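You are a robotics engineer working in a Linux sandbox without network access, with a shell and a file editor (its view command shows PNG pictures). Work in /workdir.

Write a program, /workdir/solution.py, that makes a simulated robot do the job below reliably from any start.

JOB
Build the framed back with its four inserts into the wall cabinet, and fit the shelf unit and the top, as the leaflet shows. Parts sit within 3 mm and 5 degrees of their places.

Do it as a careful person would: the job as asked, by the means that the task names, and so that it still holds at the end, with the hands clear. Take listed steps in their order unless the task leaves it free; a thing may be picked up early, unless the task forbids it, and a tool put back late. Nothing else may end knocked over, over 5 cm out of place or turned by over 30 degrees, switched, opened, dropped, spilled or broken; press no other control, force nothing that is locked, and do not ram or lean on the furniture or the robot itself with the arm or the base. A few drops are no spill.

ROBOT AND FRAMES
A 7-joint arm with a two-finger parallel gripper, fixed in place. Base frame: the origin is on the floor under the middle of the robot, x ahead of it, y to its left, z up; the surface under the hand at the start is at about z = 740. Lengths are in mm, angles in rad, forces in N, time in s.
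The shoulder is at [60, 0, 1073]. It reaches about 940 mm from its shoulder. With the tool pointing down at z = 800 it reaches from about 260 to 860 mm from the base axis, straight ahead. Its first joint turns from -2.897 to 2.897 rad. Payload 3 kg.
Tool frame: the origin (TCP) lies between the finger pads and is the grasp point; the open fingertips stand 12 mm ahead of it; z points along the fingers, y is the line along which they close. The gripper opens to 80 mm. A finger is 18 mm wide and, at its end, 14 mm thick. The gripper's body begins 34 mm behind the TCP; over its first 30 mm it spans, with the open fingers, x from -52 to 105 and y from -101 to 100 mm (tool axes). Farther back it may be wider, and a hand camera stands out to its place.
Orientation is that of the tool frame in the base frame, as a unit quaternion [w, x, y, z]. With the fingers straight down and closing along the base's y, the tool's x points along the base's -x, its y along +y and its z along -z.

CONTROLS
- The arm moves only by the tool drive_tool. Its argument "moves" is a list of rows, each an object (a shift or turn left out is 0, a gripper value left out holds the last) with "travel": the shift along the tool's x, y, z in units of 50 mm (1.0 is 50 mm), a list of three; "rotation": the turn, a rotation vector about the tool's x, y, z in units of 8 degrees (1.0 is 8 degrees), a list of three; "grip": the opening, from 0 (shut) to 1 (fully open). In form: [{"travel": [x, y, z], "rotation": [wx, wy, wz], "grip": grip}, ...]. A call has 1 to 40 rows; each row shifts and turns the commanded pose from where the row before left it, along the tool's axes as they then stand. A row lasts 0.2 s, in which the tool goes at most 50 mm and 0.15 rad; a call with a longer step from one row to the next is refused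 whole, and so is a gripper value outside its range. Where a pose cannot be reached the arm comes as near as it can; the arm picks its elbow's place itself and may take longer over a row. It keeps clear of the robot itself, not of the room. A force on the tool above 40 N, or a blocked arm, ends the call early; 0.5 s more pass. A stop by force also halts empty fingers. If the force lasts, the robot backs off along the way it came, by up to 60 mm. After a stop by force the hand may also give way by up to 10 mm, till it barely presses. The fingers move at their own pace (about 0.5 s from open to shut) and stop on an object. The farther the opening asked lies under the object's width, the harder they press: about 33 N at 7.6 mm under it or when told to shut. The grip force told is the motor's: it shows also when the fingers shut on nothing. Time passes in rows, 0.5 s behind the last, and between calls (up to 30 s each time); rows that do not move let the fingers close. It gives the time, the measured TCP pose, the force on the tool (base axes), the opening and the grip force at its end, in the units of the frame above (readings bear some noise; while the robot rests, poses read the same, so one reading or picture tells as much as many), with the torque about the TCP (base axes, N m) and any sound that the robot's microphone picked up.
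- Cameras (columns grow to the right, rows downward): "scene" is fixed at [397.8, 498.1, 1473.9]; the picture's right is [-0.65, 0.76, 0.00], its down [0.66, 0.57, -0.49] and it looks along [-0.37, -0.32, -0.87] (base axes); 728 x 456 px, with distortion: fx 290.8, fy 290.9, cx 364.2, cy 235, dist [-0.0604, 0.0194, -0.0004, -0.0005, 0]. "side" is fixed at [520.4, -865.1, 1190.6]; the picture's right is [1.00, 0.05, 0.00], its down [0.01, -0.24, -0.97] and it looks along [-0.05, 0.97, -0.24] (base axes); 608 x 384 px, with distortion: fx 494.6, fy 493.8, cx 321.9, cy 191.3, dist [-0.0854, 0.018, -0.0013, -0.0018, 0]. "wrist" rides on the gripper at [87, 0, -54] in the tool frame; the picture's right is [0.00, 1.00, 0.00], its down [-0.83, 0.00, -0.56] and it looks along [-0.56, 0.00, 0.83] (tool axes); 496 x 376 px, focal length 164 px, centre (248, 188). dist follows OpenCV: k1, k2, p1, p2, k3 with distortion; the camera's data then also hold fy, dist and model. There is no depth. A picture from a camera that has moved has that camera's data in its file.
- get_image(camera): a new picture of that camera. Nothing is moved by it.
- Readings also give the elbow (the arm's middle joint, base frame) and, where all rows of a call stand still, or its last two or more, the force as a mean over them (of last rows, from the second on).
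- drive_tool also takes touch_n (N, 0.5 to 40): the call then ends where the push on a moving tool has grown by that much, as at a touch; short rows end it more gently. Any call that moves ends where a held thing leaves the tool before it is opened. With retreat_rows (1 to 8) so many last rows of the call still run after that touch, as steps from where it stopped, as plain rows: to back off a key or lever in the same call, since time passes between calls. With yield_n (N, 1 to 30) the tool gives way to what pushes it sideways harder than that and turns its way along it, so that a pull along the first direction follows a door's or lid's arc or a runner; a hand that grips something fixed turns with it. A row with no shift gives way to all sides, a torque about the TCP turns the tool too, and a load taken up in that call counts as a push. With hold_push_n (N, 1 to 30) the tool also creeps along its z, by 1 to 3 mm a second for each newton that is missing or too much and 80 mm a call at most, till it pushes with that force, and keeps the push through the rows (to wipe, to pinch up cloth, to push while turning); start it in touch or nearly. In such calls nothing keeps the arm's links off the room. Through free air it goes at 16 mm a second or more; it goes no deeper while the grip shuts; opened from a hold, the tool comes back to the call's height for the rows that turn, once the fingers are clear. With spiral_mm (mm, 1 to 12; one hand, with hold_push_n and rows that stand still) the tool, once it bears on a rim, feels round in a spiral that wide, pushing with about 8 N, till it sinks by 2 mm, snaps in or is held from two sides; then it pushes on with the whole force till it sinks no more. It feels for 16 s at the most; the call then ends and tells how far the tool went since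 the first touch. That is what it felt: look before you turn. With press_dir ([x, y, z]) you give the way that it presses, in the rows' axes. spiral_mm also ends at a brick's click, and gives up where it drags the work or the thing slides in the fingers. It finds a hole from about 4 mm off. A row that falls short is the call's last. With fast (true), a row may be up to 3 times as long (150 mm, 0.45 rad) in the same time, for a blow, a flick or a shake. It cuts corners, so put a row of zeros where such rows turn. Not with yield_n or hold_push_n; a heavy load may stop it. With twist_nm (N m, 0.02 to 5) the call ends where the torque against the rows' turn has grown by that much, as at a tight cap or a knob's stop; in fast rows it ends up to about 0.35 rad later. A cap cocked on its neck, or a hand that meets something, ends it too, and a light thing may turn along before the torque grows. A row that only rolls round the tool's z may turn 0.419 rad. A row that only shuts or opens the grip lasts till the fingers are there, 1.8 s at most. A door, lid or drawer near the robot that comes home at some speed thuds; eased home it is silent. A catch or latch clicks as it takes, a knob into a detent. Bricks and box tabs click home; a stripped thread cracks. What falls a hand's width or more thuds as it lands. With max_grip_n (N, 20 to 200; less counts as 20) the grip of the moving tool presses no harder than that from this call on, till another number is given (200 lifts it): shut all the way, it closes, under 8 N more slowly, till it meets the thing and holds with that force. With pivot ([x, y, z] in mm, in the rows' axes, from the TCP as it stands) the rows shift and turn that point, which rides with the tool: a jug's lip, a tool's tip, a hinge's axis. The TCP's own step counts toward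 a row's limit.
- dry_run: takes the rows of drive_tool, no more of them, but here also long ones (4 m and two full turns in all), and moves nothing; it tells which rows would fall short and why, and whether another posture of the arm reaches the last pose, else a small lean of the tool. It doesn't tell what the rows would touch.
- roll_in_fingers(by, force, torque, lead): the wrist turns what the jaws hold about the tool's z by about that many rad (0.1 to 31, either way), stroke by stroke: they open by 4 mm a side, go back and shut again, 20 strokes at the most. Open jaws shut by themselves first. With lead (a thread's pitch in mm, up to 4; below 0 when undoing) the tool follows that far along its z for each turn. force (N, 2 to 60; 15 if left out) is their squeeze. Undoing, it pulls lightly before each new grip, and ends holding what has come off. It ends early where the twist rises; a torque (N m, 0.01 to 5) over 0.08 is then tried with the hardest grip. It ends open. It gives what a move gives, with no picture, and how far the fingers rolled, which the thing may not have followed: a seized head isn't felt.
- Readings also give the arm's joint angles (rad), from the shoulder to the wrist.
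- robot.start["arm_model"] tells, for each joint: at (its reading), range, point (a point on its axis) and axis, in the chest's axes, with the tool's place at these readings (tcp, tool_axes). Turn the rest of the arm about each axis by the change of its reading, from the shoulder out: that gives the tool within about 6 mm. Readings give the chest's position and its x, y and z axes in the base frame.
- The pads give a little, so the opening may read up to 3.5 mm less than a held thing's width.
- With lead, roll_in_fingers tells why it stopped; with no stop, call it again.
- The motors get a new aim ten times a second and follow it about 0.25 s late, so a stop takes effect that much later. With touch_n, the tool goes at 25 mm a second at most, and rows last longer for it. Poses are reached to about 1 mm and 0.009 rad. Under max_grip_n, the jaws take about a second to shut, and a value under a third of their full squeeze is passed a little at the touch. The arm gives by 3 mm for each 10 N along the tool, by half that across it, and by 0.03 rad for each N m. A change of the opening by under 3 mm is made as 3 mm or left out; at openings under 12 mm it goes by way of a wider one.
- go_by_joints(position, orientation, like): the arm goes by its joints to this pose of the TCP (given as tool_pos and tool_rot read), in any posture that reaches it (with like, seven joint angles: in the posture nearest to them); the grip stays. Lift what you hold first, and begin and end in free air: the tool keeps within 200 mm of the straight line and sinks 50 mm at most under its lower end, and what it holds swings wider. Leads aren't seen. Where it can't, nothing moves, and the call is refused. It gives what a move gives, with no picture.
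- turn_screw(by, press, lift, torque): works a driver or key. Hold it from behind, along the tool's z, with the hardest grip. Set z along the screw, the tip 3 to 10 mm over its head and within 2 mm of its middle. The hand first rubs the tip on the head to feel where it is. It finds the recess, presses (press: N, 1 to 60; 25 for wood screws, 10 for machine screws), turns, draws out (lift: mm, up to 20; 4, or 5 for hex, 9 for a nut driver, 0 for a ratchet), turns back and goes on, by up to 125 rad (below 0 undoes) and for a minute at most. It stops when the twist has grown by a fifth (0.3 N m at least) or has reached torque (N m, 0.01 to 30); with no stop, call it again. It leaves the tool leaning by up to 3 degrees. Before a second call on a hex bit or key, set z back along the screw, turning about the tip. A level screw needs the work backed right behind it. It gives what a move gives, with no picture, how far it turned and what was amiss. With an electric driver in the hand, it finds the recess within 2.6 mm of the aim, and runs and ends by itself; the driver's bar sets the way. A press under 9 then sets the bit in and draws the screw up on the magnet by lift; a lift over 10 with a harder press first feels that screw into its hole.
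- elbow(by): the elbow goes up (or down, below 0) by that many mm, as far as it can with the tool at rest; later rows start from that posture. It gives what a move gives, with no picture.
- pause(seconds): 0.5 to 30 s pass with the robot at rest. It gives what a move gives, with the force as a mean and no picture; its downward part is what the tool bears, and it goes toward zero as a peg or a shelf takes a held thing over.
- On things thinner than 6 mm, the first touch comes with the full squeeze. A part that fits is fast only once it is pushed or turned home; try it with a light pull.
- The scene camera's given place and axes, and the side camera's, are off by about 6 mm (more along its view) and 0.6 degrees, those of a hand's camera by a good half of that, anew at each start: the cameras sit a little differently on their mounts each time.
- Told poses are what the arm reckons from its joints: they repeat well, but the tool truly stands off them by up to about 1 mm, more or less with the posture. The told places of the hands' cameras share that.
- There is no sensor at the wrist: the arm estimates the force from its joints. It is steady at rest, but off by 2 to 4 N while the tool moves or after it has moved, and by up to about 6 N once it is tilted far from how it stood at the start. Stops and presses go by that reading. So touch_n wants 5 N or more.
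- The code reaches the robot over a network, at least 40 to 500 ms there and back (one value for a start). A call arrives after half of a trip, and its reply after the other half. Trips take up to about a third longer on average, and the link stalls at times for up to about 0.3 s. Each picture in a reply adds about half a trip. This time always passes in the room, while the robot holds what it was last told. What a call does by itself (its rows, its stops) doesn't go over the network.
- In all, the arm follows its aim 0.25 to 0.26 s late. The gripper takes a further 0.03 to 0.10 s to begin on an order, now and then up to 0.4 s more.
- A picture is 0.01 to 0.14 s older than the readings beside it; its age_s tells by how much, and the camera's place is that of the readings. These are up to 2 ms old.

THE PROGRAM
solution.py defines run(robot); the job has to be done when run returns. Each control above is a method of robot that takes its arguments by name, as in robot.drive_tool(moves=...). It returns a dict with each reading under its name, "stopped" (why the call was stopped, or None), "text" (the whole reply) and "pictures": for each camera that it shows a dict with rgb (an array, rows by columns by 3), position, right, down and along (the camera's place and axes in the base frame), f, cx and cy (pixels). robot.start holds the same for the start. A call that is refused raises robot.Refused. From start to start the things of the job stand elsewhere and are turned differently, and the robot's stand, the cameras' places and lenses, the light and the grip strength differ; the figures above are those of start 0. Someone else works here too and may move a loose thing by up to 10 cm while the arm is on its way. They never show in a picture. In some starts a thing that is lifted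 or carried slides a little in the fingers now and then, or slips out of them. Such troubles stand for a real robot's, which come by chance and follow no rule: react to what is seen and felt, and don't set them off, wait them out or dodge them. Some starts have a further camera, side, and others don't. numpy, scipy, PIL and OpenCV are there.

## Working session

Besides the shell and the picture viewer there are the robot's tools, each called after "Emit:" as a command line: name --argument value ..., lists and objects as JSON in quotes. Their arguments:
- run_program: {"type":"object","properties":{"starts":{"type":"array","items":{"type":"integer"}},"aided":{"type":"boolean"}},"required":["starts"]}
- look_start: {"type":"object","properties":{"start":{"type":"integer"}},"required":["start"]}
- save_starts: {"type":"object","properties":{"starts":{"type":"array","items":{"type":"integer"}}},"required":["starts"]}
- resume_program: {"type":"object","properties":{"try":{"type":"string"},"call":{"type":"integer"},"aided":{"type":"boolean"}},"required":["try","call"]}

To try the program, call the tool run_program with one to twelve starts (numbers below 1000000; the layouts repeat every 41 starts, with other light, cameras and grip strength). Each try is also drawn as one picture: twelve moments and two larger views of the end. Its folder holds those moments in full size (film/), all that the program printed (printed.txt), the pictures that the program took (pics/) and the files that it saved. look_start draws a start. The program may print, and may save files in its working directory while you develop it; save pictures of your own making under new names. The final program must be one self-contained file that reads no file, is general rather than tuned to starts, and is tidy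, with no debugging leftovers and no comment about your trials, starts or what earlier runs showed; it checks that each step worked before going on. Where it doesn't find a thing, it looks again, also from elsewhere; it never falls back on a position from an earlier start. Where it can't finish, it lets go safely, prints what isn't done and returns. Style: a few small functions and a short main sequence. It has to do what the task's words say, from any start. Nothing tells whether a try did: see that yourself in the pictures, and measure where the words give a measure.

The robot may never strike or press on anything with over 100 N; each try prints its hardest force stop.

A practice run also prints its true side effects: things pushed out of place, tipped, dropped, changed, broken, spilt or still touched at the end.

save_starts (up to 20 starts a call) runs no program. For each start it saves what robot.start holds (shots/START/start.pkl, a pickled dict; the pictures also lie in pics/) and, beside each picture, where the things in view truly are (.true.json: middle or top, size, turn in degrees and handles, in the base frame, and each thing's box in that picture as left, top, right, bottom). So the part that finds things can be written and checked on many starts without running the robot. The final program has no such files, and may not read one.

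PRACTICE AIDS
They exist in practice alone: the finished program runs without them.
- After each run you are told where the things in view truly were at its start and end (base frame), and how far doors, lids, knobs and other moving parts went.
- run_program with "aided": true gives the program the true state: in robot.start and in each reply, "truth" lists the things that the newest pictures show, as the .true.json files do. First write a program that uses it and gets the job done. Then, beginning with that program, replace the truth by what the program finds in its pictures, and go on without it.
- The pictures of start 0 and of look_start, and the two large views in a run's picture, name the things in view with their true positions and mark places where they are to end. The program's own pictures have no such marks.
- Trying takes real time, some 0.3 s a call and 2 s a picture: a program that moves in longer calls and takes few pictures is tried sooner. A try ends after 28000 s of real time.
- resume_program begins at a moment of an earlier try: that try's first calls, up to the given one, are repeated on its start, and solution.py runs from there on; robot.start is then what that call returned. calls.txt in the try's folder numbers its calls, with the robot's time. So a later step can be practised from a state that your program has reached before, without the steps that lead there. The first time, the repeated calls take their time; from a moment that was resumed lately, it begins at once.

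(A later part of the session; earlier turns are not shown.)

```bash
cd /workdir && cat src/a_geometry.py src/b_vision.py
```

```text
"""Assemble the wall cabinet: framed back with four inserts, shelf unit and top.

Every part is found and measured in the wrist camera's pictures by fitting the edges of a box model.
Lengths are in mm, angles in degrees (joints in rad).
"""
import collections
import contextlib
import functools
import itertools

import cv2
import numpy as np
from numpy.linalg import inv, norm
from scipy.optimize import least_squares
from scipy.spatial import cKDTree
from scipy.spatial.transform import Rotation

BENCH = 740.0


class Trouble(Exception):
    """A step did not work."""


class Unreachable(Trouble):
    """The robot refuses a posture."""


class Dropped(Trouble):
    """The load has left the fingers."""


# ---------------------------------------------------------------- geometry

def pose(x=0, y=0, z=0, rx=0, ry=0, rz=0):
    """Transform from a shift and a rotation vector."""
    T = np.eye(4)
    T[:3, :3] = cv2.Rodrigues(np.radians([float(rx), ry, rz]))[0]
    T[:3, 3] = x, y, z
    return T


def offset(A, B):
    """Shift and rotation vector that lead from A to B, in A's axes."""
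    T = inv(A) @ B
    return np.r_[T[:3, 3], Rotation.from_matrix(T[:3, :3]).as_rotvec(degrees=True)]


def raised(place, height):
    return pose(z=height) @ place


def apply(T, points):
    return np.asarray(points) @ T[:3, :3].T + T[:3, 3]


def distance(points, boxes):
    """Distance of each point from the nearest box, negative inside."""
    out = np.maximum(boxes[:, :, 0] - points[..., None, :], points[..., None, :] - boxes[:, :, 1])
    return (norm(np.maximum(out, 0), axis=-1) + np.minimum(out.max(-1), 0)).min(-1)


def carve(box, hole):
    """The boxes that remain of a box when a hole is cut out."""
    if (np.minimum(box[:, 1], hole[:, 1]) <= np.maximum(box[:, 0], hole[:, 0])).any():
        return [box]
    pieces, rest = [], box.copy()
    for axis, end in itertools.product((2, 1, 0), (0, 1)):
        if rest[axis, 0] < hole[axis, end] < rest[axis, 1]:
            pieces.append(rest.copy())
            pieces[-1][axis, 1 - end] = rest[axis, end] = hole[axis, end]
    return pieces


class Shape:
    """Boxes (x0, x1, y0, y1, z0, z1) less holes, with sample points on the outer edges; round pins have none."""

    def __init__(self, add, cut=(), pins=(), step=2.0):
        self.hull = self.boxes = np.sort(np.reshape(add, (-1, 3, 2)).astype(float))
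        for hole in np.sort(np.reshape(cut, (-1, 3, 2))):
            self.boxes = np.array([piece for box in self.boxes for piece in carve(box, hole)])
        self.low, self.high = self.hull[:, :, 0].min(0), self.hull[:, :, 1].max(0)
        self.middle, self.radius = (self.low + self.high) / 2, norm(self.high - self.low) / 2
        found = []
        for axis in range(3):
            ticks = [np.unique(self.boxes[:, k]) for k in range(3)]
            ticks[axis] = np.concatenate([np.linspace(a, b, 2 * int(np.ceil((b - a) / step)) + 1)[1::2]
                                          for a, b in zip(ticks[axis], ticks[axis][1:])])
            order = np.roll(range(3), 2 - axis)
            lines = np.stack(np.meshgrid(*ticks, indexing="ij"), -1).transpose(*order, 3).reshape(-1, len(ticks[axis]), 3)
            quadrants = np.insert([[1, 1], [1, -1], [-1, 1], [-1, -1]], axis, 0, axis=1)
            for line in lines:
                solid = distance(line[:, None] + 0.01 * quadrants, self.boxes) < 0
                on = solid.sum(1) == 1
                found.append(np.c_[line, -(solid @ quadrants), [[axis, len(found)]] * len(line)][on])
        found = np.concatenate(found)
        self.points, self.outward = found[:, :3], found[:, 3:6]
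        self.axis, self.edge = found[:, 6:].astype(int).T
        self.boxes = np.r_[self.boxes, np.sort(np.reshape(pins, (-1, 3, 2)))]


def mirrored(*boxes):
    return [b for x0, x1, *rest in boxes for b in ((x0, x1, *rest), (-x1, -x0, *rest))]


CARCASS = Shape([(-160, 160, -60, 60, 0, 14)] + mirrored((140, 154, -52.6, 54, 14, 205)),
                [(-146.6, 146.6, -52.6, -39.4, 7, 205), (-5.8, 5.8, -34.7, 47, 10, 14), (128.2, 140, -34.7, 47, 10, 14)],
                mirrored((144, 150, -21, -15, 205, 213), (144, 150, 29, 35, 205, 213)))
BOTTOM_RAIL = Shape([(-146, 146, -6, 6, 0, 30)], [(-140.6, 140.6, -2.6, 2.6, 24, 30)])
TOP_RAIL = Shape([(-146, 146, -6, 6, 0, 30)], [(-140.6, 140.6, -2.6, 2.6, 0, 6)])
MID_RAIL = Shape([(-117.5, 117.5, -6, 6, 0, 28), (-123.5, 123.5, -2, 2, 6, 22)],
                 [(-117.5, 117.5, -2.6, 2.6, 0, 6), (-117.5, 117.5, -2.6, 2.6, 22, 28)])
STILE = Shape([(-14, 14, -6, 6, 11, 155), (-6, 8, -2, 2, 0, 166)], [(-14, -7, -2.6, 2.6, 11, 155)])
MUNTIN = Shape([(-13, 13, -6, 6, 11, 69), (-7, 7, -2, 2, 0, 80)], mirrored((7, 13, -2.6, 2.6, 11, 69)))
INSERT = Shape([(-57.5, 57.5, -2, 2, 0, 69)])
SHELF = Shape([(-72, -62, -40, 40, 0, 96), (62, 72, -40, 40, 0, 72), (-62, 62, -40, 40, 66, 72), (-62, 62, -40, 40, 33, 39)])
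TOP = Shape([(-160, 160, -60, 60, 0, 12), (-110, 110, -52, -40, 12, 38)])
POST_RACK = Shape([(-22, 22, -97, 97, 0, 16)])
INSERT_RACK = Shape([(-66.7, 66.7, -86.2, 86.2, 0, 15)])
SCRAP = Shape([(-57.5, 57.5, -34.5, 34.5, 0, 4)])
LEAFLET = Shape([(-211, 211, 0, 3, 0, 300)], step=15)
# As seen from the post rack, which is screwed to the bench: the scrap tray, the chest of drawers and the bench's outline.
FURNITURE = Shape([(720, 826, -88, 70, 0, 24), (-570, -88, -900, -194, 0, 144)], step=15)
BENCH_AREA = (-260, -145), (820, 540)
NAMES = {CARCASS: "carcass", BOTTOM_RAIL: "bottom rail", TOP_RAIL: "top rail", MID_RAIL: "middle rail", STILE: "stile",
         MUNTIN: "muntin", INSERT: "insert", SHELF: "shelf unit", TOP: "top", POST_RACK: "post rack",
         INSERT_RACK: "insert rack", SCRAP: "split insert", LEAFLET: "leaflet", FURNITURE: "furniture"}
RAILS = BOTTOM_RAIL, MID_RAIL, TOP_RAIL
FLAT = STILE, MUNTIN, INSERT
SYMMETRIC = *RAILS, MUNTIN, INSERT, INSERT_RACK, SCRAP


@functools.cache
def hand(opening):
    """The gripper with its camera, in the tool frame."""
    h = opening / 2
    fingers = [(-w, w, side * h, side * (h + t), z0, z1) for side in (1, -1)
               for w, t, z0, z1 in ((9, 15, -6, 12), (10.5, 21, -20, -6), (10.5, 27, -34, -20))]
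    return Shape(fingers + [(-22, 22, -102, 102, -50, -34), (-32, 32, -102, 102, -100, -50), (-53, -25, -25, 25, -98, -45),
                            (70, 112, -16, 16, -82, -42), (30, 80, -6, 6, -105, -60)], step=6)


class Thing:
    """A shape with a place in the room or, if it has a carrier (a rack, the carcass, the arm), on that."""

    def __init__(self, shape, place=None, carrier=None):
        self.shape, self.place, self.carrier = shape, place, carrier

    @property
    def pose(self):
        return self.carrier.pose @ self.place if self.carrier else self.place

    @pose.setter
    def pose(self, value):
        self.place = inv(self.carrier.pose) @ value if self.carrier else value

    @property
    def middle(self):
        return apply(self.pose, self.shape.middle)

    @property
    def name(self):
        return NAMES.get(self.shape)


def without(part, scene):
    return [thing for thing in scene if thing is not part]


def first(shape, scene):
    return next((thing for thing in scene if thing.shape is shape), None)


def riders(carrier, scene):
    return [thing for thing in scene if thing.carrier is carrier]


# ---------------------------------------------------------------- vision

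MOUNT = pose(86.6, 0, -54) @ pose(ry=-34.21) @ pose(rz=90)
FREE_ROWS = 298                     # the gripper's body hides the rows below
RESTING = (3, 3, 0.7, 0.15, 0.15, 1.5)


class View:
    """A wrist picture, with the tool's pose and the camera's mount on it."""

    def __init__(self, picture, position, opening, mount):
        self.image = picture["rgb"].astype("f4")
        self.f, self.centre = picture["f"], np.array([picture["cx"], picture["cy"]]) - 0.5
        axes = Rotation.from_matrix(np.transpose([picture[k] for k in ("right", "down", "along")])).as_matrix()
        self.tool = pose(*position)
        self.tool[:3, :3] = axes @ MOUNT[:3, :3].T
        self.mount = mount
        self.free = np.zeros(self.image.shape[:2], "u1")
        self.free[5:FREE_ROWS, 5:-5] = 1
        for finger in hand(round(opening)).hull[:6] + (-1.5, 1.5):
            corners = self.pixels(apply(inv(mount), list(itertools.product(*finger))))
            cv2.fillConvexPoly(self.free, cv2.convexHull(corners.astype("i4")), 0)

    @property
    def camera(self):
        return self.tool @ self.mount

    def pixels(self, points):
        return (self.centre + self.f * points[..., :2] / np.maximum(points[..., 2:], 1)).astype("f4")

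    def frames(self, points):
        """Whether points, given in the camera's frame, fall within the picture and clear of the fingers."""
        u = self.pixels(points).clip(0, np.array(self.free.shape[::-1]) - 1).astype(int)
        return (points[..., 2] > 15) & (self.free[u[..., 1], u[..., 0]] > 0)

    def brightness(self, grid):
        """Log brightness at a grid of points, and a weight that tells how well each is seen."""
        points = apply(inv(self.camera), grid)
        level = cv2.remap(np.log(self.image[..., :2].mean(2) + 25), self.pixels(points), None, cv2.INTER_LINEAR)
        return level, self.frames(points) * 300 / (norm(points, axis=2) + 100)

    def unhidden(self, points, things):
        """Whether no thing stands between the camera and each point."""
        free = np.ones(len(points), bool)
        for thing in things:
            back = inv(thing.pose)
            eye = apply(back, self.camera[:3, 3])
            times = (thing.shape.boxes - eye[:, None]) / (apply(back, points[free]) - eye + 1e-9)[:, None, :, None]
            enter, leave = times.min(3).max(2), times.max(3).min(2)
            free[free] = ~((enter < leave) & (enter < 1) & (leave > 0)).any(1)
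        return free


class Edges:
    """The samples of a thing's edges that a view shows, and how they move in it as the thing moves in a frame."""

    def __init__(self, view, thing, scene, frame):
        shape, to_camera = thing.shape, inv(view.camera) @ thing.pose
        points = apply(to_camera, shape.points)
        stride = 1 + int(np.median(norm(points, axis=1)) / 170)
        i = np.flatnonzero(view.frames(points))[::stride]
        screens = [thing] + without(thing, scene)
        i = i[view.unhidden(apply(thing.pose, shape.points[i] + 0.03 * shape.outward[i]), screens)]
        self.view, self.edge, self.pixels, points = view, shape.edge[i], view.pixels(points[i]), points[i]
        along = view.pixels(points + to_camera[:3, :3].T[shape.axis[i]]) - self.pixels
        length = norm(along, axis=1) + 1e-9
        self.normal = along[:, ::-1] * (1, -1) / length[:, None]
        self.worth = np.minimum(length * stride / 1.5, 1)
        a, b = cKDTree(self.pixels).query_pairs(3, output_type="ndarray").T
        crowded = abs(((self.pixels[a] - self.pixels[b]) * self.normal[a]).sum(1)) > 0.25
        self.worth[np.r_[a[crowded], b[crowded]]] *= 0.15
        depth, to_frame = points[:, 2:], inv(frame) @ view.camera
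        slope = view.f / depth * np.c_[self.normal, -(self.normal * points[:, :2] / depth).sum(1)]
        outward = shape.outward[i] @ thing.pose[:3, :3].T
        self.darker = np.sign((slope @ view.camera[:2, :3].T * outward[:, :2]).sum(1)) * (abs(outward[:, 2]) > 0.5)
        slope = slope @ to_frame[:3, :3].T
        self.jacobian = np.c_[slope, np.radians(np.cross(apply(to_frame, points), slope))]

    def steps(self, reach):
        """Size and contrast of the picture's steps along each normal, every half pixel up to reach + 0.5.

        A level face is brighter than what lies beside it, so a step the other way counts for less.
        """
        across, profile = np.arange(-reach - 1, reach + 1.1, 0.5)[:, None] * self.normal[:, None], 0
        for side in (-1.2, 0, 1.2):
            at = ((self.pixels + side * self.normal[:, ::-1] * (1, -1))[:, None] + across).astype("f4")
            profile = profile + cv2.remap(self.view.image, at[..., 0], at[..., 1], cv2.INTER_CUBIC) / 3
        change = profile[:, 2:] - profile[:, :-2]
        size = norm(change, axis=2)
        wrong_way = change.sum(2) * self.darker[:, None] > 0
        return size, size / (norm(profile[:, 1:-1], axis=2) + 50) * np.where(wrong_way, 0.35, 1)

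    def errors(self, tolerance=0.4, reach=2):
        """How far along each normal the nearest clear step lies, its weight, and how far it confirms the sample."""
        size, contrast = self.steps(reach)
        at = np.arange(-reach, reach + 0.1, 0.5)
        contrast = contrast[:, 1:-1] * (size[:, 1:-1] >= size[:, :-2]) * (size[:, 1:-1] > size[:, 2:])
        row, k = np.arange(len(size)), (contrast * np.exp(-2 * (at / reach) ** 2)).argmax(1)
        before, peak, after = size[row, k], size[row, k + 1], size[row, k + 2]
        error = at[k] + (0.25 * (before - after) / np.minimum(before - 2 * peak + after, -1e-6)).clip(-0.5, 0.5)
        distinct = (contrast[row, k] / 0.08 - 0.25).clip(0, 1)
        variance = 0.25 ** 2 + 0.1 ** 2 * np.bincount(self.edge, self.worth * distinct)[self.edge]
        weight = self.worth * distinct ** 2 / variance / (1 + (error / tolerance) ** 2) ** 2
        return error, weight, self.worth * distinct / (1 + (error / 0.7) ** 4)


def in_sight(thing, view, scene):
    """Whether a view should show a good part of a thing's edges."""
    return Edges(view, thing, scene, np.eye(4)).worth.sum() > 60


def vote(sets, sigma):
    """The shift, of about sigma at most, that lays the most edge samples on steps in the pictures."""
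    jacobian, worth = np.concatenate([e.jacobian for e in sets]), np.concatenate([e.worth for e in sets])
    reach = int(min(24, 2.5 * norm(jacobian * sigma, axis=1).max())) + 1
    table = np.concatenate([e.steps(reach)[1] for e in sets])
    table = worth[:, None] * table / (table + 0.15)
    table[:, (0, -1)] = 0
    rows, dice = np.arange(len(table))[::1 + len(table) // 500], np.random.default_rng(0)
    best = np.zeros((1, 6))
    for spread, count in ((1, 3000), (0.3, 30), (0.1, 30), (0.04, 20)):
        tries = np.r_[best, np.repeat(best, count, 0) + spread * dice.normal(size=(len(best) * count, 6))]
        cells = (2 * (tries * sigma) @ jacobian[rows].T + 2 * reach + 1.5).astype(int).clip(0, table.shape[1] - 1)
        merit = table[rows, cells].sum(1) * (1 - 0.004 * np.square(tries).sum(1))
        best = tries[np.argsort(-merit)[:30]]
    return best[0] * sigma


def fit(thing, views, scene, sigma=RESTING, frame=None, carried=()):
    """Move a thing's model onto its edges in the views; sigma tells how far off it may be along the frame's axes.

    The edges of things that it carries may help. Returns the share of the visible edges that the pictures confirm.
    """
    start, shift, score, prior = thing.pose, np.zeros(6), 0, np.diag(1 / np.square(sigma))
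    frame = pose(*thing.middle) if frame is None else frame
    for turn in range(5):
        sets = [e for view in views for t in (thing, *carried) if len((e := Edges(view, t, scene, frame)).edge)]
        if not sets:
            return 0
        if turn == 0:
            shift = vote(sets, np.array(sigma))
        else:
            jacobian = np.concatenate([e.jacobian for e in sets])
            error, weight, confirmed = np.hstack([e.errors(1.6 / turn) for e in sets])
            shift += np.linalg.solve(prior + jacobian.T * weight @ jacobian, jacobian.T @ (weight * error) - prior @ shift)
            score = confirmed.sum() / (3 + sum(e.worth.sum() for e in sets))
        thing.pose = frame @ pose(*shift) @ inv(frame) @ start
    return score


def slipped(load, views, scene, slide, pivot):
    """Place in the hand of a flat part that may have slid down or pivoted, by at most so much.

    It is seen edge-on, so only its cross edges tell; the upper ones decide, as no background can mimic them.
    """
    shape, view, pads = load.shape, views[-1], pose(*inv(load.place)[:3, 3])
    i = (shape.axis == 1) & (abs(shape.points[:, 1]) < 5.2) & (shape.points[:, 0] * load.place[0, 0] > -20)
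    i[i] = view.unhidden(apply(load.pose, shape.points[i] + 0.03 * shape.outward[i]), [load])
    slips = np.array(list(itertools.product(np.arange(-slide, 0.8, 0.25), np.arange(-pivot, pivot + 0.1, 0.2))))
    places = load.place @ pads @ np.array([pose(z=z, ry=turn) for z, turn in slips]) @ inv(pads)
    points = shape.points[i] @ places[:, :3, :3].transpose(0, 2, 1) + places[:, None, :3, 3]
    u, evidence = view.pixels(apply(inv(view.mount), points)), 1
    for image in (cv2.blur(np.log(v.image + 20), (3, 1)) for v in views):
        fine = cv2.filter2D(image, -1, np.array([-1, -1, -1, 5, 6, 0, -6, -5, 1, 1, 1])[:, None] / 12)
        step = norm(cv2.remap(fine, u, None, cv2.INTER_CUBIC), axis=2)
        evidence = np.minimum(evidence, step / (step + 0.15))
    clear = view.unhidden(apply(view.tool, points).reshape(-1, 3) - (0, 0, 4), scene).reshape(points.shape[:2])
    evidence = np.where(clear & (u[..., 1] < FREE_ROWS + 8), evidence, 0.25)
    upper = shape.points[i, 2] > shape.middle[2]
    top, bottom = evidence[:, upper].mean(1), evidence[:, ~upper].mean(1)
    merit = top + bottom / 2 - abs(slips) @ (0.003, 0.008)
    best, still = merit.argmax(), (abs(slips) <= (0.5, 0.3)).all(1)
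    gain = top[best] - top[still].max()
    print("   slip", slips[best], "%.2f %.2f %+.2f" % (top[best], bottom[best], gain))
    return places[best] if gain > 0.12 else load.place


def brightness_slopes(views, corner, size, cell, height):
    """Which way it grows brighter on a level plane: as the views agree, and by the darkest that any of them shows."""
    def slope(level, scale):
        level = cv2.GaussianBlur(level, (0, 0), 0.7)
        both = np.array([cv2.Sobel(level, -1, 1, 0), cv2.Sobel(level, -1, 0, 1)])
        return both / (norm(both, axis=0) + scale)

    x, y = np.meshgrid(np.arange(size) * cell, np.arange(size) * cell)
    grid = np.dstack([x + corner[0], y + corner[1], np.full(x.shape, height)])
    total, count, darkest = 0, 0.3, np.float32(6)
    for view in views:
        level, weight = view.brightness(grid)
        total, count = total + weight * slope(level, 0.3), count + weight
        darkest = np.where(weight > 0, np.minimum(darkest, level), darkest)
    return (total / count + slope(darkest, 1) * (count > 0.9)) / 2


def outline(shape, rest):
    """Points on the rims of the faces that look up as the shape lies, and their directions into these faces."""
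    faces = shape.outward[:, :, None] * rest[:3, :3].T
    upper = faces[np.arange(len(faces)), faces[:, :, 2].argmax(1)]
    sideways = faces.sum(1) - upper
    beside = shape.points + 0.1 * sideways @ rest[:3, :3]
    above = shape.points[:, None] + np.outer(np.arange(2, 80, 4), rest[2, :3])
    keep = np.flatnonzero((upper[:, 2] > 0.4) & (distance(beside, shape.hull) > 0.05)
                          & (distance(above, shape.hull).min(1) > 0))
    edges = [keep[shape.edge[keep] == edge] for edge in np.unique(shape.edge[keep])]
    keep = np.concatenate([e[np.linspace(0, len(e) - 1, int(1.5 * len(e) ** 0.5) + 1).astype(int)] for e in edges])
    return apply(rest, shape.points[keep]), -sideways[keep, :2] / norm(sideways[keep, :2], axis=1, keepdims=True)


def candidates(shape, rest, views, centre, radius, count=4):
    """Likely poses of a shape that lies as in rest, but shifted and turned: where its outline fits the views."""
    rest = pose(*-apply(rest, shape.middle)[:2]) @ rest
    points, inward = outline(shape, rest)
    cell = 5.0 if shape.radius > 220 else 3.0
    margin, size = int(shape.radius / cell) + 2, int(2 * radius / cell) + 1
    corner = np.asarray(centre[:2]) - radius
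    heights, level = np.unique(points[:, 2].round(), return_inverse=True)
    slopes = [brightness_slopes(views, corner - margin * cell, size + 2 * margin, cell, h) for h in heights]
    best, best_yaw = np.zeros((2, size, size), "i2")
    for yaw in range(0, 360, 2):
        turn = pose(rz=yaw)[:2, :2].T
        spots = (points[:, :2] @ turn / cell).round().astype(int) + margin
        maps, total = {}, np.zeros_like(best)
        for (x, y), k, way in zip(spots, level, inward @ turn):
            key = (k, *way.round(2))
            if key not in maps:
                maps[key] = (100 * np.tensordot(way, slopes[k], 1)).astype("i2")
            total += maps[key][y:y + size, x:x + size]
        best_yaw[total > best] = yaw
        best = np.maximum(best, total)
    for _ in range(count):
        _, peak, _, (x, y) = cv2.minMaxLoc(best)
        place = pose(*corner + cell * np.array([x, y]), rz=best_yaw[y, x])
        footprint = cv2.convexHull(((apply(place, points)[:, :2] - corner) / cell).round().astype("i4"))
        cv2.polylines(cv2.fillConvexPoly(best, footprint, 0), [footprint], True, 0, 3)
        yield peak / 100 / len(points), place @ rest
```

```bash
cd /workdir && cat src/c_arm.py src/d_survey.py
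```

```text
# ---------------------------------------------------------------- arm

DOWN = pose(ry=180)                 # fingers down, camera looking along +x
SHOULDER = np.array([60.0, 0.0, 1073.0])
LINKS = [pose(rx=twist) @ pose(x=a, z=d) for a, d, twist in
         ((0, 0, 0), (0, 0, -90), (0, 316, 90), (82.5, 0, 90), (-82.5, 384, -90), (0, 0, 90), (88, 0, 90))]
FLANGE = pose(z=207, rz=135)
JOINT_SIGN = np.array([1, 1, 1, -1, 1, -1, 1])
JOINT_ZERO = np.array([0, 0, 0, 0, 0, np.pi, np.pi / 4])
JOINT_LOW = np.array([-2.85, -1.71, -2.85, 0.6, -2.85, -0.56, -3.63])
JOINT_HIGH = np.array([2.85, 1.71, 2.85, 3.02, 2.85, 3.11, 2.06])
ARM_BALLS = {3: [(0, 0, 0, 75), (-82, 95, 0, 62)],
             4: [(0, 0, -260, 62), (0, 0, -220, 62), (0, 50, -180, 52), (0, 75, -140, 42), (0, 85, -100, 42),
                 (0, 85, -55, 45), (0, 70, 0, 62), (0, 0, 0, 55)],
             5: [(45, 0, 0, 55), (88, 35, 0, 48), (88, -15, 0, 48)],
             6: [(0, 0, 70, 46), (0, 0, 95, 46), (35, 35, 82, 35), (52, 52, 85, 28)]}


def link_poses(joints):
    """The frames of the seven links and, last, of the tool."""
    frames, T = [], pose(*SHOULDER)
    for link, angle in zip(LINKS, joints * JOINT_SIGN + JOINT_ZERO):
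        c, s = np.cos(angle), np.sin(angle)
        T = T @ link @ np.array([[c, -s, 0, 0], [s, c, 0, 0], [0, 0, 1, 0], [0, 0, 0, 1]])
        frames.append(T)
    return np.array(frames + [T @ FLANGE])


def solve(tool, joints):
    """The joint angles nearest to the given ones that put the tool there, or None."""
    for _ in range(25):
        frames = link_poses(joints)
        at = frames[-1]
        error = np.r_[(tool - at)[:3, 3] / 300, cv2.Rodrigues(tool[:3, :3] @ at[:3, :3].T)[0].ravel()]
        if abs(error).max() < 2e-4:
            return joints
        axes = frames[:7, :3, 2] * JOINT_SIGN[:, None]
        J = np.c_[np.cross(axes, at[:3, 3] - frames[:7, :3, 3]) / 300, axes].T
        step = J.T @ np.linalg.solve(J @ J.T + 1e-4 * np.eye(6), error)
        joints = np.clip(joints + step * min(1, 0.5 / abs(step).max()), JOINT_LOW, JOINT_HIGH)
    return None


def bearing(point):
    return np.degrees(np.arctan2(point[1] - SHOULDER[1], point[0] - SHOULDER[0]))


def postures(tool, swivels=(0, 0.6, -0.6, 1.2, -1.2)):
    """Joint angles for a tool pose: with the elbow up, then with it more and more to the side."""
    wrist = apply(tool, (0, 0, -207))
    span, shoulder = norm(wrist - SHOULDER), apply(inv(tool), SHOULDER)
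    for swivel in swivels if np.hypot(shoulder[2] + 207, norm(shoulder[:2]) - 88) < 717 else ():
        lean = (span - 480) / 350
        seed = np.array([np.radians(bearing(wrist)) - swivel * (0.8 - 0.4 * lean), lean + 0.2 * abs(swivel), swivel,
                         2.4 - 1.4 * lean, 0, 1, 0])
        seed[6] = (np.radians(offset(link_poses(seed)[-1], tool)[5]) + 3.93) % (2 * np.pi) - 3.93
        joints = solve(tool, np.clip(seed, JOINT_LOW, JOINT_HIGH))
        if joints is not None:
            yield joints


def between(start, end, step, turn):
    """Poses along the straight way from start to end, at most step and turn apart."""
    way = offset(start, end)
    count = int(max(norm(way[:3]) / step, norm(way[3:]) / turn)) + 1
    return [start @ pose(*way * k / count) for k in range(1, count + 1)]


def gap(a, b, limit=40):
    """Distance between two things, as far as it is under the limit."""
    least = limit
    for one, other in ((a, b), (b, a)):
        points = apply(inv(other.pose) @ one.pose, one.shape.points)
        near = ((points > other.shape.low - least) & (points < other.shape.high + least)).all(1)
        least = distance(points[near], other.shape.boxes).min(initial=least)
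    return least


def hand_room(tool, opening, scene, load=None):
    """How near the hand and its load come to the bench or a thing."""
    moving = [Thing(hand(round(opening)), tool)] + ([Thing(load.shape, tool @ load.place)] if load else [])
    least = min(40, *(apply(m.pose, m.shape.points)[:, 2].min() - BENCH for m in moving))
    for mover, thing in itertools.product(moving, scene):
        if least > -5 and norm(mover.middle - thing.middle) < mover.shape.radius + thing.shape.radius + least:
            least = gap(mover, thing, least)
    return least


def arm_room(joints, scene):
    """How near the arm's links come to the bench or a thing."""
    frames = link_poses(joints)
    centres = np.concatenate([apply(frames[k], np.array(balls)[:, :3]) for k, balls in ARM_BALLS.items()])
    radii = np.concatenate(list(ARM_BALLS.values()))[:, 3]
    distances = [centres[:, 2] - BENCH] + [distance(apply(inv(t.pose), centres), t.shape.hull) for t in scene]
    return (distances - radii).min()


class Arm:
    """The robot's controls in terms of poses: pose is where the tool is, aim where it was told to be."""

    def __init__(self, robot):
        self.robot, self.mount, self.lag = robot, MOUNT.copy(), np.zeros(3)
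        self.load = self.home = None
        self.read(robot.start)
        self.aim = self.pose

    def read(self, reply):
        self.joints, self.opening = np.array(reply["joint angles"]), reply["gripper_width"]
        self.pose = pose(*reply["tool_pos"])
        self.pose[:3, :3] = Rotation.from_quat(reply["tool_rot"], scalar_first=True).as_matrix()
        if self.load and self.opening < 1.5:
            self.aim = self.pose
            raise Dropped(f"the {self.load.name} slipped out of the fingers")
        return reply["stopped"]

    def look(self):
        self.read(self.robot.pause(seconds=0.5))
        picture = self.robot.get_image(camera="wrist")["pictures"]["wrist"]
        view = View(picture, self.pose[:3, 3], self.opening, self.mount)
        self.pose = view.tool
        return view

    def grip(self, opening):
        self.read(self.robot.drive_tool(moves=[{"grip": opening / 80}]))

    def slide(self, *targets, step=40, **options):
        """Go straight from target to target; returns why the arm stopped early, if it did."""
        way = [self.aim]
        for target in targets:
            way += between(way[-1], target, step, min(6, 2 * step))
        rows = [{"travel": list(d[:3] / 50), "rotation": list(d[3:] / 8)} for d in map(offset, way, way[1:])]
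        for k in range(0, len(rows), 40):
            if stopped := self.read(self.robot.drive_tool(moves=rows[k:k + 40], **options)):
                self.aim, self.lag = self.pose, np.zeros(3)
                return stopped
        self.aim = way[-1]
        return None

    def swing(self, joints):
        """Go to a posture by the joints, in shorter swings if the robot refuses a long one."""
        tool = link_poses(joints)[-1]
        turn = Rotation.from_matrix(tool[:3, :3]).as_quat(scalar_first=True)
        try:
            stopped = self.read(self.robot.go_by_joints(position=list(tool[:3, 3]), orientation=list(turn), like=list(joints)))
        except self.robot.Refused as refusal:
            if abs(joints - self.joints).max() < 0.8:
                raise Unreachable(f"the arm cannot go there: {refusal}") from None
            self.swing((self.joints + joints) / 2)
            return self.swing(joints)
        self.aim = self.pose if stopped else tool
        if stopped:
            raise Trouble(f"the arm was stopped: {stopped}")


# ---------------------------------------------------------------- survey

def viewpoint(azimuth, radius, height, heading=0, pitch=0, roll=0):
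    """Tool pose in polar coordinates about the shoulder; with heading 0 the camera looks outward."""
    return (pose(*SHOULDER[:2], BENCH + height, rz=np.clip(azimuth, -95, 95)) @ pose(x=radius, rz=heading)
            @ pose(ry=pitch) @ pose(rx=roll) @ DOWN)


def look_from(arm, tools):
    views = []
    for tool in tools:
        for joints in itertools.islice(postures(tool), 1):
            with contextlib.suppress(Unreachable):
                arm.swing(joints)
                views.append(arm.look())
    return views


def calibrate(arm, carcass, views):
    """Find how the camera sits on the hand, such that all views agree on where the carcass stands."""
    for sigma in ((5, 5, 4, 0.4, 0.4, 0.6), (1.5, 1.5, 1.5, 0.2, 0.2, 0.2), (0.5, 0.5, 0.5, 0.1, 0.1, 0.1)):
        seen = []
        for view in views:
            twin = Thing(CARCASS, carcass.pose)
            if fit(twin, [view], [], sigma) > 0.45:
                edges = Edges(view, twin, [], twin.pose)
                seen.append((view.tool, inv(view.camera) @ twin.pose, edges.jacobian, *edges.errors()[:2]))
        if len(seen) < 4:
            raise Trouble("the carcass is not seen well enough")

        def disagreement(x):
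            mount, place = MOUNT @ pose(*x[:6]), carcass.pose @ pose(*x[6:])
            misses = [np.sqrt(weight) * (jacobian @ offset(tool @ mount @ relative, place) - error)
                      for tool, relative, jacobian, error, weight in seen]
            return np.r_[*misses, x[:6] / (4, 4, 4, 0.4, 0.4, 0.4), (place[2, 3] - BENCH) / 2]

        x = least_squares(disagreement, np.zeros(12), loss="soft_l1", f_scale=0.4).x
        arm.mount[:], carcass.pose = MOUNT @ pose(*x[:6]), carcass.pose @ pose(*x[6:])


def grooved(thing, views, scene):
    """Whether a rail's upper face is darker along its middle than along its rims."""
    x, y = np.meshgrid(np.arange(-100, 101, 4), (-4.3, 0, 4.3))
    grid = apply(thing.pose, np.dstack([x, y, np.full(x.shape, thing.shape.high[2])]))
    total = 0
    for view in views:
        level, weight = view.brightness(grid)
        total += (weight.min(0) * view.unhidden(grid[1], scene)) ** 4 @ (level[0] / 2 + level[2] / 2 - level[1] - 0.045)
    return total > 0


def locate(thing, rest, views, scene, centre, radius, sigma=RESTING):
    """Search the views for a thing that lies as in rest and add it to the scene; returns whether it was found."""
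    others, best = without(thing, scene), (1.3 if thing.shape is SCRAP else 0.8, None)
    for likeness, place in candidates(thing.shape, rest, views, centre, radius, 7):
        middle = pose(*apply(place, thing.shape.middle))
        for turn in (0,) if thing.shape in SYMMETRIC else (0, 180):
            twin = Thing(thing.shape, middle @ pose(rz=turn) @ inv(middle) @ place)
            if likeness + 0.9 > best[0] and all(gap(twin, other, 0) > -2 for other in others):
                merit = likeness + fit(twin, views, others, sigma)
                if thing.shape in RAILS and grooved(twin, views, others) == (thing.shape is TOP_RAIL):
                    merit -= 0.5
                print("   ", thing.name, turn, round(likeness, 2), round(merit, 2))
                best = max(best, (merit, twin.pose), key=lambda b: b[0])
    if best[1] is not None:
        thing.place, thing.carrier = best[1], None
        scene[:] = others + [thing]
    return best[1] is not None


def filled(rack, contents):
    """A rack with its contents, as one shape."""
    return Shape([*rack.hull, *(apply(place, box.T).T.round(2) for shape, place in contents for box in shape.hull)])


CONTENTS = {POST_RACK: [(MUNTIN, pose(0, -81, 5)), (MUNTIN, pose(0, -27, 5)),
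                        (STILE, pose(0, 27, 5, rz=180)), (STILE, pose(0, 81, 5))],
            INSERT_RACK: [(INSERT, pose(0, y, 3)) for y in (-75, -25, 25, 75)]}


def find_things(views, scene):
    """Add the things that the views show and the scene lacks; returns the names of needed ones that are still missing."""
    centre = apply(pose(*scene[0].middle, rz=bearing(scene[0].middle)), (150, 0, 0))
    missing = []
    for shape in (LEAFLET, TOP, SHELF, INSERT_RACK, POST_RACK, *RAILS, SCRAP):
        if first(shape, scene):
            continue
        contents = CONTENTS.get(shape, ())
        thing = Thing(filled(shape, contents) if contents else shape)
        rest, sigma = (pose(z=BENCH + 3, rx=-30), (6, 6, 3, 1, 0.2, 2)) if shape is LEAFLET else (pose(z=BENCH), RESTING)
        if locate(thing, rest, views, scene, centre, 560, sigma):
            thing.shape = shape
            scene += [Thing(part, place, thing) for part, place in contents]
        elif shape is not SCRAP:
            missing.append(NAMES[shape])
    return missing


def find_carcass(arm, scene):
    """Find the carcass and calibrate the camera on it; returns the views taken."""
    azimuth, carcass, views = bearing(arm.pose[:3, 3]), Thing(CARCASS), []
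    arm.slide(raised(arm.aim, max(0, BENCH + 390 - arm.pose[2, 3])))
    for turns in ((-36, 0, 36), (-70, -18, 18, 70)):
        views += look_from(arm, [viewpoint(azimuth + a, 420, 390, -a / 2) for a in turns])
        if locate(carcass, pose(z=BENCH), views, scene, viewpoint(azimuth, 480, 0)[:2, 3], 550):
            break
    else:
        raise Trouble("the carcass is not found")
    azimuth, radius = bearing(carcass.middle), norm((carcass.middle - SHOULDER)[:2])
    views += look_from(arm, [viewpoint(azimuth, radius, 320, heading) for heading in (-90, 0, 90, 180)])
    views += look_from(arm, [viewpoint(azimuth + a, min(radius + 200, 640), 400, 180, 20, 0.7 * a) for a in (22, -22)])
    calibrate(arm, carcass, views)
    return views


def survey(arm, scene):
    """Fill the scene with all things on the bench; the carcass leads the list."""
    views = find_carcass(arm, scene)
    for turns in ((), (-30, 30), (15, -15)):
        azimuths = bearing(scene[0].middle) + np.array(turns)
        views += look_from(arm, [viewpoint(a, 600, 390, heading) for a in azimuths for heading in (-80, 0, 80)])
        missing = find_things(views, scene)
        if not missing:
            scene.append(Thing(FURNITURE, first(POST_RACK, scene).pose))
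            return
    raise Trouble("not found: " + ", ".join(missing))
```

```bash
cd /workdir && cat src/e_planning.py src/f_handling.py
```

```text
# ---------------------------------------------------------------- planning

# Where the fingers may take a part: the thickness between them, the grip's frame, shifts along it and up from it.
GRIPS = {BOTTOM_RAIL: (12, pose(z=22), (0, 25, 50, 75, 100, 120, 136), (0, 3)),
         MID_RAIL: (12, pose(z=18), (0, 25, 50, 75, 95, 110), (0, 7)),
         TOP_RAIL: (12, pose(z=18), (0, 25, 50, 75, 100, 120, 136), (0, 7)),
         STILE: (12, pose(x=-5, z=143), (0, 7), (0, 6, 13)),
         MUNTIN: (12, pose(z=54), (0,), (0, 6)),
         INSERT: (4, pose(z=46), (0, 15, 30, 45), (0, 12)),
         SHELF: (10, pose(x=-67, z=88, rz=90), (0, 18, 32), (0, 4)),
         TOP: (12, pose(y=-46, z=28), (0, 25, 50, 75, 100), (0, 4))}
Hold = collections.namedtuple("Hold", "cost grasp lean opening joints seat")


def ajar(shape):
    """The opening at which the fingers just clear a part."""
    return max(GRIPS[shape][0] + 5, 13)


@functools.cache
def grasps(shape):
    """Tool poses in a part's frame with their costs, the best first."""
    _, frame, shifts, rises = GRIPS[shape]
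    found = []
    for x, z, turn, tilt in itertools.product({*shifts, *np.negative(shifts)}, rises, (0, 180), (0, -12, 12, -24, 24, -36, -48)):
        grasp = frame @ pose(x, 0, z, rz=turn) @ DOWN @ pose(ry=tilt)
        if gap(Thing(hand(ajar(shape)), grasp), Thing(shape, np.eye(4))) > 2:
            found.append(((x / (25 if shape is TOP else 35)) ** 2 + z / 4 + abs(tilt) / 12, grasp))
    return sorted(found, key=lambda f: f[0])


def reach(tool, height, opening, scene, limit=np.inf):
    """Cost and posture for coming straight down to a pose from a height; no posture where the cost is over the limit."""
    def tightness(room):
        return max(0, 12 - room) / 3 + max(0, 3 - room) * 3 if room > 0 else np.inf

    base = tightness(hand_room(tool, opening, scene))
    best = (limit - base, None)
    for extra, joints in enumerate(postures(tool) if best[0] > 0 else ()):
        way = [joints]
        while len(way) < 3 and way[-1] is not None:
            way.append(solve(raised(tool, height * len(way) / 2), way[-1]))
        if way[-1] is not None:
            margin = np.minimum(way - JOINT_LOW, JOINT_HIGH - way).min()
            cost = extra + tightness(arm_room(joints, scene) - 3) + max(0, 0.2 - margin) * 20
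            best = min(best, (cost, way[-1]), key=lambda b: b[0])
        if best[0] <= extra + 1:
            break
    return (np.inf, None) if best[1] is None else (base + best[0], best[1])


def descent(tool, height, arm, scene):
    """A posture from which the arm can come straight down to a pose."""
    for things in (scene, []):
        if (joints := reach(tool, height, arm.opening, things)[1]) is not None:
            return joints
    raise Trouble("the place is out of reach")


def take(part, grasp, scene, limit):
    """The best way to close on a part with a grasp, or None; on the bench, the hand may be offset or lean sideways."""
    loose, best = part.pose[2, 3] < BENCH + 2, None
    for y, roll in ((0, 0), (1.5, 0), (-1.5, 0), (0, 9), (0, -9), (0, 18), (0, -18))[:7 if loose else 1]:
        lean, opening, extra = pose(y=y, rx=roll), ajar(part.shape) + abs(roll) / 2.2, abs(y) + abs(roll) / 1.5
        if extra < limit:
            cost, joints = reach(part.pose @ grasp @ lean, 90, opening, scene, limit - extra)
            if joints is not None:
                best, limit = Hold(cost + extra, grasp, lean, opening, joints, None), cost + extra
    return best


def choose_hold(part, seats, scene, limit):
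    """The hold that best suits both where a part is and one of its seats, or None."""
    best, opening = None, ajar(part.shape)
    seats = [seat @ pose(rz=turn) for seat in seats for turn in (0, 180)[:1 + (part.shape in SYMMETRIC)]]
    for (cost, grasp), seat in itertools.product(grasps(part.shape), seats):
        cost += 8 * ((seat @ grasp)[0, 0] * seat[0, 3] > 20)        # a side wall stands between camera and part
        goal = scene[0].pose @ seat @ grasp
        if cost < limit and hand_room(goal, opening, scene) > 0 and (hold := take(part, grasp, scene, limit - cost)):
            cost += 6 * bool(hold.lean[1, 2])                       # the part swings round as it leaves the bench
            cost += hold.cost + reach(goal, 225 - seat[2, 3], opening, scene, limit - cost - hold.cost)[0]
            if cost < limit:
                best, limit = hold._replace(cost=cost, seat=seat), cost
    return best


def spots(part, scene):
    """Free places for a part, the nearest first; at least its middle half lies on the bench."""
    to_bench, (low, high) = inv(first(FURNITURE, scene).pose), BENCH_AREA
    room = min(8, *(gap(part, thing) - 1 for thing in scene))
    steps = (0, 35, -35, 70, -70, 110, -110, 160, -160, 220, -220)
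    for x, y, turn in sorted(itertools.product(steps, steps, (0, 25, -25, 90)), key=lambda m: norm(np.multiply(m, (1, 1, 2))))[1:]:
        spot = Thing(part.shape, part.pose @ pose(x, y, rz=turn))
        points = apply(to_bench @ spot.pose, (part.shape.points + part.shape.middle) / 2)[:, :2]
        if ((low < points) & (points < high)).all() and all(gap(spot, thing, 9) > room for thing in scene):
            yield spot


def passable(part, hold, spot, height, scene):
    """Whether a held part can go straight to a spot at a height over the bench, and be let go there."""
    start, goal, joints = part.pose @ hold.grasp @ hold.lean, spot.pose @ hold.grasp, hold.joints
    room = min(5, *(gap(part, thing) - 1 for thing in scene))
    for tool in between(raised(start, height), raised(goal, height), 15, 6) + [goal, raised(goal, 80)]:
        joints, load = solve(tool, joints), Thing(part.shape, tool @ inv(hold.grasp))
        if (joints is None or arm_room(joints, scene) < 5 or hand_room(tool, hold.opening, scene) < 1
                or any(gap(load, thing, 6) < room for thing in scene)):
            return False
    return True


def choose_shift(part, seats, scene, later):
    """A hold, a spot and a height for shifting a part such that it can be taken to its seat in a later scene; or None."""
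    holds = [hold._replace(cost=hold.cost + cost / 4) for cost, grasp in grasps(part.shape)
             if (hold := take(part, grasp, scene, 20))]
    holds.sort(key=lambda hold: hold.cost)
    for spot in spots(part, scene) if holds else ():
        if choose_hold(spot, seats, later, 12):
            for height, hold in itertools.product((0.5, 50, 130), holds[:12]):
                balanced = part.shape is not TOP or abs(hold.grasp[0, 3]) < 60
                if (height < 1 or balanced) and passable(part, hold, spot, height, scene):
                    return hold, spot.pose, height
    return None


def choose_part(shape, seats, scene):
    """The loose part of a shape to go next and its hold, if it has a good one: the farthest of those that do."""
    parts = [t for t in scene if t.shape is shape and t.carrier is not scene[0]]
    parts.sort(key=lambda t: -norm(t.middle - SHOULDER))
    for limit, part in itertools.product((15, 28) if shape in FLAT else (15,), parts):
        if hold := choose_hold(part, seats, without(part, scene), limit):
            return part, hold
    return parts[0], None


def overhead(joints):
    """The posture with the tool turned about the same way, but high up and well within reach."""
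    tool = link_poses(joints)[-1]
    radius = np.clip(norm((tool[:3, 3] - SHOULDER)[:2]), 380, 540)
    tool[:3, 3] = viewpoint(bearing(tool[:3, 3]), radius, 460)[:3, 3]
    return next((q for turn in (0, 25, -25, 50, -50) if (q := solve(tool @ pose(rz=turn), joints)) is not None), joints)


def room_along(arm, postures, scene):
    """How near arm, hand and load come to anything while they swing through some postures."""
    steps = [q for a, b in zip(postures, postures[1:]) for q in np.linspace(a, b, int(abs(b - a).max() / 0.06) + 1)]
    return min(min(arm_room(q, scene), hand_room(link_poses(q)[-1], arm.opening, scene, arm.load)) for q in steps)


def in_the_open(arm, joints, height, scene):
    """The posture raised straight up till it has room all round and is at least so high, as far as the arm reaches."""
    while link_poses(joints)[-1][2, 3] < BENCH + height or room_along(arm, [joints] * 2, scene) < 30:
        if (higher := solve(raised(link_poses(joints)[-1], 20), joints)) is None:
            break
        joints = higher
    return joints


def travel(arm, goal, scene):
    """Go to a posture: straight up out of a narrow place, by the joints through free air, and straight down."""
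    room, route = 12, None
    for height in (0, 300):
        start, end = (in_the_open(arm, joints, height, scene) for joints in (arm.joints, goal))
        for stops in ([], [end], [start], [start, end]):
            way = [start, *map(overhead, stops), end]
            if room < 26 and (here := room_along(arm, way, scene)) > room:
                room, route = here, way
    print("   travel", round(room), route and len(route), route and [round((link_poses(a)[-1] - link_poses(b)[-1])[2, 3]) for a, b in ((route[0], arm.joints), (route[-1], goal))])
    if not route or (route[0] is not arm.joints and arm.slide(link_poses(route[0])[-1], step=20)):
        raise Unreachable("the arm finds no free way")
    for joints in route[1:]:
        arm.swing(joints)
    if route[-1] is not goal and arm.slide(link_poses(goal)[-1], step=20, touch_n=15):
        raise Unreachable("the hand meets something on its way down")


# ---------------------------------------------------------------- picking up

def steer(arm, target, **options):
    """Bring the load, or else the tool, to a pose, making good what the moves before missed by."""
    held = arm.load.place if arm.load else np.eye(4)
    tool = pose(*arm.lag) @ target @ inv(held)
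    stopped = arm.slide(tool, step=np.clip(norm((tool - arm.aim)[:3, 3]) / 4, 1.5, 6), **options)
    if not stopped:
        arm.lag = (arm.lag + 0.6 * (target - arm.pose @ held)[:3, 3]).clip(-1, 1) * (1, 1, 0)
    return stopped


def sight(part, views, scene, sigma):
    """Fit a part that waits. One in a rack is seen edge-on, so the rack and its neighbours tell where it is."""
    if part.carrier:
        fit(part.carrier, views, scene, np.multiply(sigma, 0.6), carried=riders(part.carrier, scene))
        return fit(Thing(part.shape, part.pose), views, without(part, scene), (0.2, 0.5, 0.2, 0.5, 0.1, 0.3))
    return fit(part, views, scene, sigma)


def find_again(arm, thing, scene):
    """Look for a thing around the place where it was, and then from farther off."""
    azimuth, radius, views = bearing(thing.middle), min(norm((thing.middle - SHOULDER)[:2]), 660), []
    before = thing.pose
    for turn, height, search in ((0, 320, 180), (20, 400, 350)):
        for side in (-1, 0, 1):
            for joints in itertools.islice(postures(viewpoint(azimuth - side * turn, radius, height, 70 * side)), 1):
                with contextlib.suppress(Unreachable):
                    travel(arm, joints, scene)
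                    views.append(arm.look())
        if sight(thing, views, scene, RESTING) > 0.7 or locate(thing, pose(z=BENCH), views, scene, thing.middle, search):
            print("! found again", thing.name, offset(before, thing.pose))
            return
    raise Trouble(f"the {thing.name} is not found")


def strayed(view, scene):
    """The things that stand free on the bench and are not where this view should show them."""
    shown = [t for t in scene if t.shape in (CARCASS, TOP, SHELF, *RAILS) and not t.carrier and in_sight(t, view, scene)]
    scores = [fit(Thing(t.shape, t.pose), [view], without(t, scene), (1.5, 1.5, 0.7, 0.15, 0.15, 0.5)) for t in shown]
    print("   watch", [(t.name, round(float(s), 2)) for t, s in zip(shown, scores)])
    return [t for t, score in zip(shown, scores) if score < 0.3]


def seize(arm, part, hold, scene):
    """Close the fingers on a part and return True, or else find anew what was not in its place."""
    arm.grip(hold.opening)
    travel(arm, hold.joints, scene)
    arm.lag[:], views = 0, [arm.look()]
    before = part.pose
    score, lost = sight(part, views, scene, RESTING), strayed(views[0], scene)
    print("   far fit %.2f" % score, offset(before, part.pose))
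    if score > 0.5 and not lost and not arm.slide(raised(part.pose @ hold.grasp @ hold.lean, 40), step=10, touch_n=15):
        views.append(arm.look())
        before = part.pose
        sight(part, views, scene, (1, 1, 0.7, 0.15, 0.15, 0.5))
        score = fit(Thing(part.shape, part.pose), views[1:], without(part, scene), (0.3, 0.5, 0.3, 0.3, 0.1, 0.3))
        print("   near fit %.2f" % score, offset(before, part.pose))
        if score > 0.3 and not steer(arm, part.pose @ hold.grasp @ hold.lean, touch_n=15):
            arm.grip(0)
            missed = offset(part.pose @ hold.grasp @ hold.lean, arm.pose)
            print("   gripped", arm.opening, missed)
            if -2.5 < arm.opening - GRIPS[part.shape][0] < 2.5 + 12 * abs(hold.lean[1, 2]):
                arm.load, arm.home = part, Thing(part.shape, part.place, part.carrier)
                part.place, part.carrier = inv(hold.grasp @ pose(missed[0], 0, missed[2], ry=missed[4])), arm
                scene.remove(part)
                return True
            arm.grip(hold.opening)
    arm.slide(link_poses(hold.joints)[-1])
    for thing in lost or [part]:
        find_again(arm, thing, scene)
    return False


def release(arm, scene, carrier=None, place=None):
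    """Open the fingers and draw them off upward; the part rests where it is, or at a place on a carrier."""
    part, arm.load = arm.load, None
    arm.grip(ajar(part.shape))
    part.place, part.carrier = place if carrier else part.pose, carrier
    scene.append(part)
    arm.slide(raised(arm.pose, 30), step=10)
    arm.slide(raised(arm.aim, 50))


def shift(arm, part, plan, scene):
    """Drag or carry a part to another spot on the bench."""
    hold, spot, height = plan
    print("   shift", part.name, round(hold.cost, 1), offset(DOWN, hold.grasp), offset(np.eye(4), hold.lean), offset(part.pose, spot), height)
    if seize(arm, part, hold, scene):
        spot = raised(spot, arm.home.pose[2, 3] - spot[2, 3]) @ inv(part.place)
        arm.slide(raised(arm.aim, height), step=10)
        arm.slide(raised(spot, height), raised(spot, 0), step=6, touch_n=12)
        release(arm, scene)


def fetch(arm, shape, seats, scene):
    """Pick up a part of a shape, after shifting it if it lies badly; returns the seat that the hold suits."""
    for _ in range(6):
        part, hold = choose_part(shape, seats, scene)
        others = without(part, scene)
        if not hold and not part.carrier and (plan := choose_shift(part, seats, others, others)):
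            shift(arm, part, plan, scene)
            continue
        hold = hold or choose_hold(part, seats, others, 28)
        if not hold:
            break
        print("   hold", part.name, round(hold.cost, 1), offset(DOWN, hold.grasp), offset(np.eye(4), hold.lean))
        if seize(arm, part, hold, scene):
            if arm.slide(raised(arm.aim, 30), step=10, touch_n=20):
                print("! stuck")
            arm.slide(raised(arm.aim, 60))
            return hold.seat
    raise Trouble(f"the {NAMES[shape]} cannot be picked up")


def put_back(arm, scene):
    """Come down with the load to where it was taken from, or near there, and let go."""
    arm.slide(raised(arm.aim, max(0, BENCH + 250 - arm.load.pose[2, 3])), step=15)
    for home in itertools.chain([arm.home], () if arm.home.carrier else spots(arm.home, scene)):
        if (joints := reach(home.pose @ inv(arm.load.place), 90, arm.opening, scene)[1]) is not None:
            travel(arm, joints, scene)
            arm.lag[:] = 0
            for height in (20, 15, -1):
                steer(arm, raised(home.pose, height), touch_n=8)
            return release(arm, scene, home.carrier, home.place)
    raise Trouble(f"there is no place to put the {arm.load.name} down")
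```

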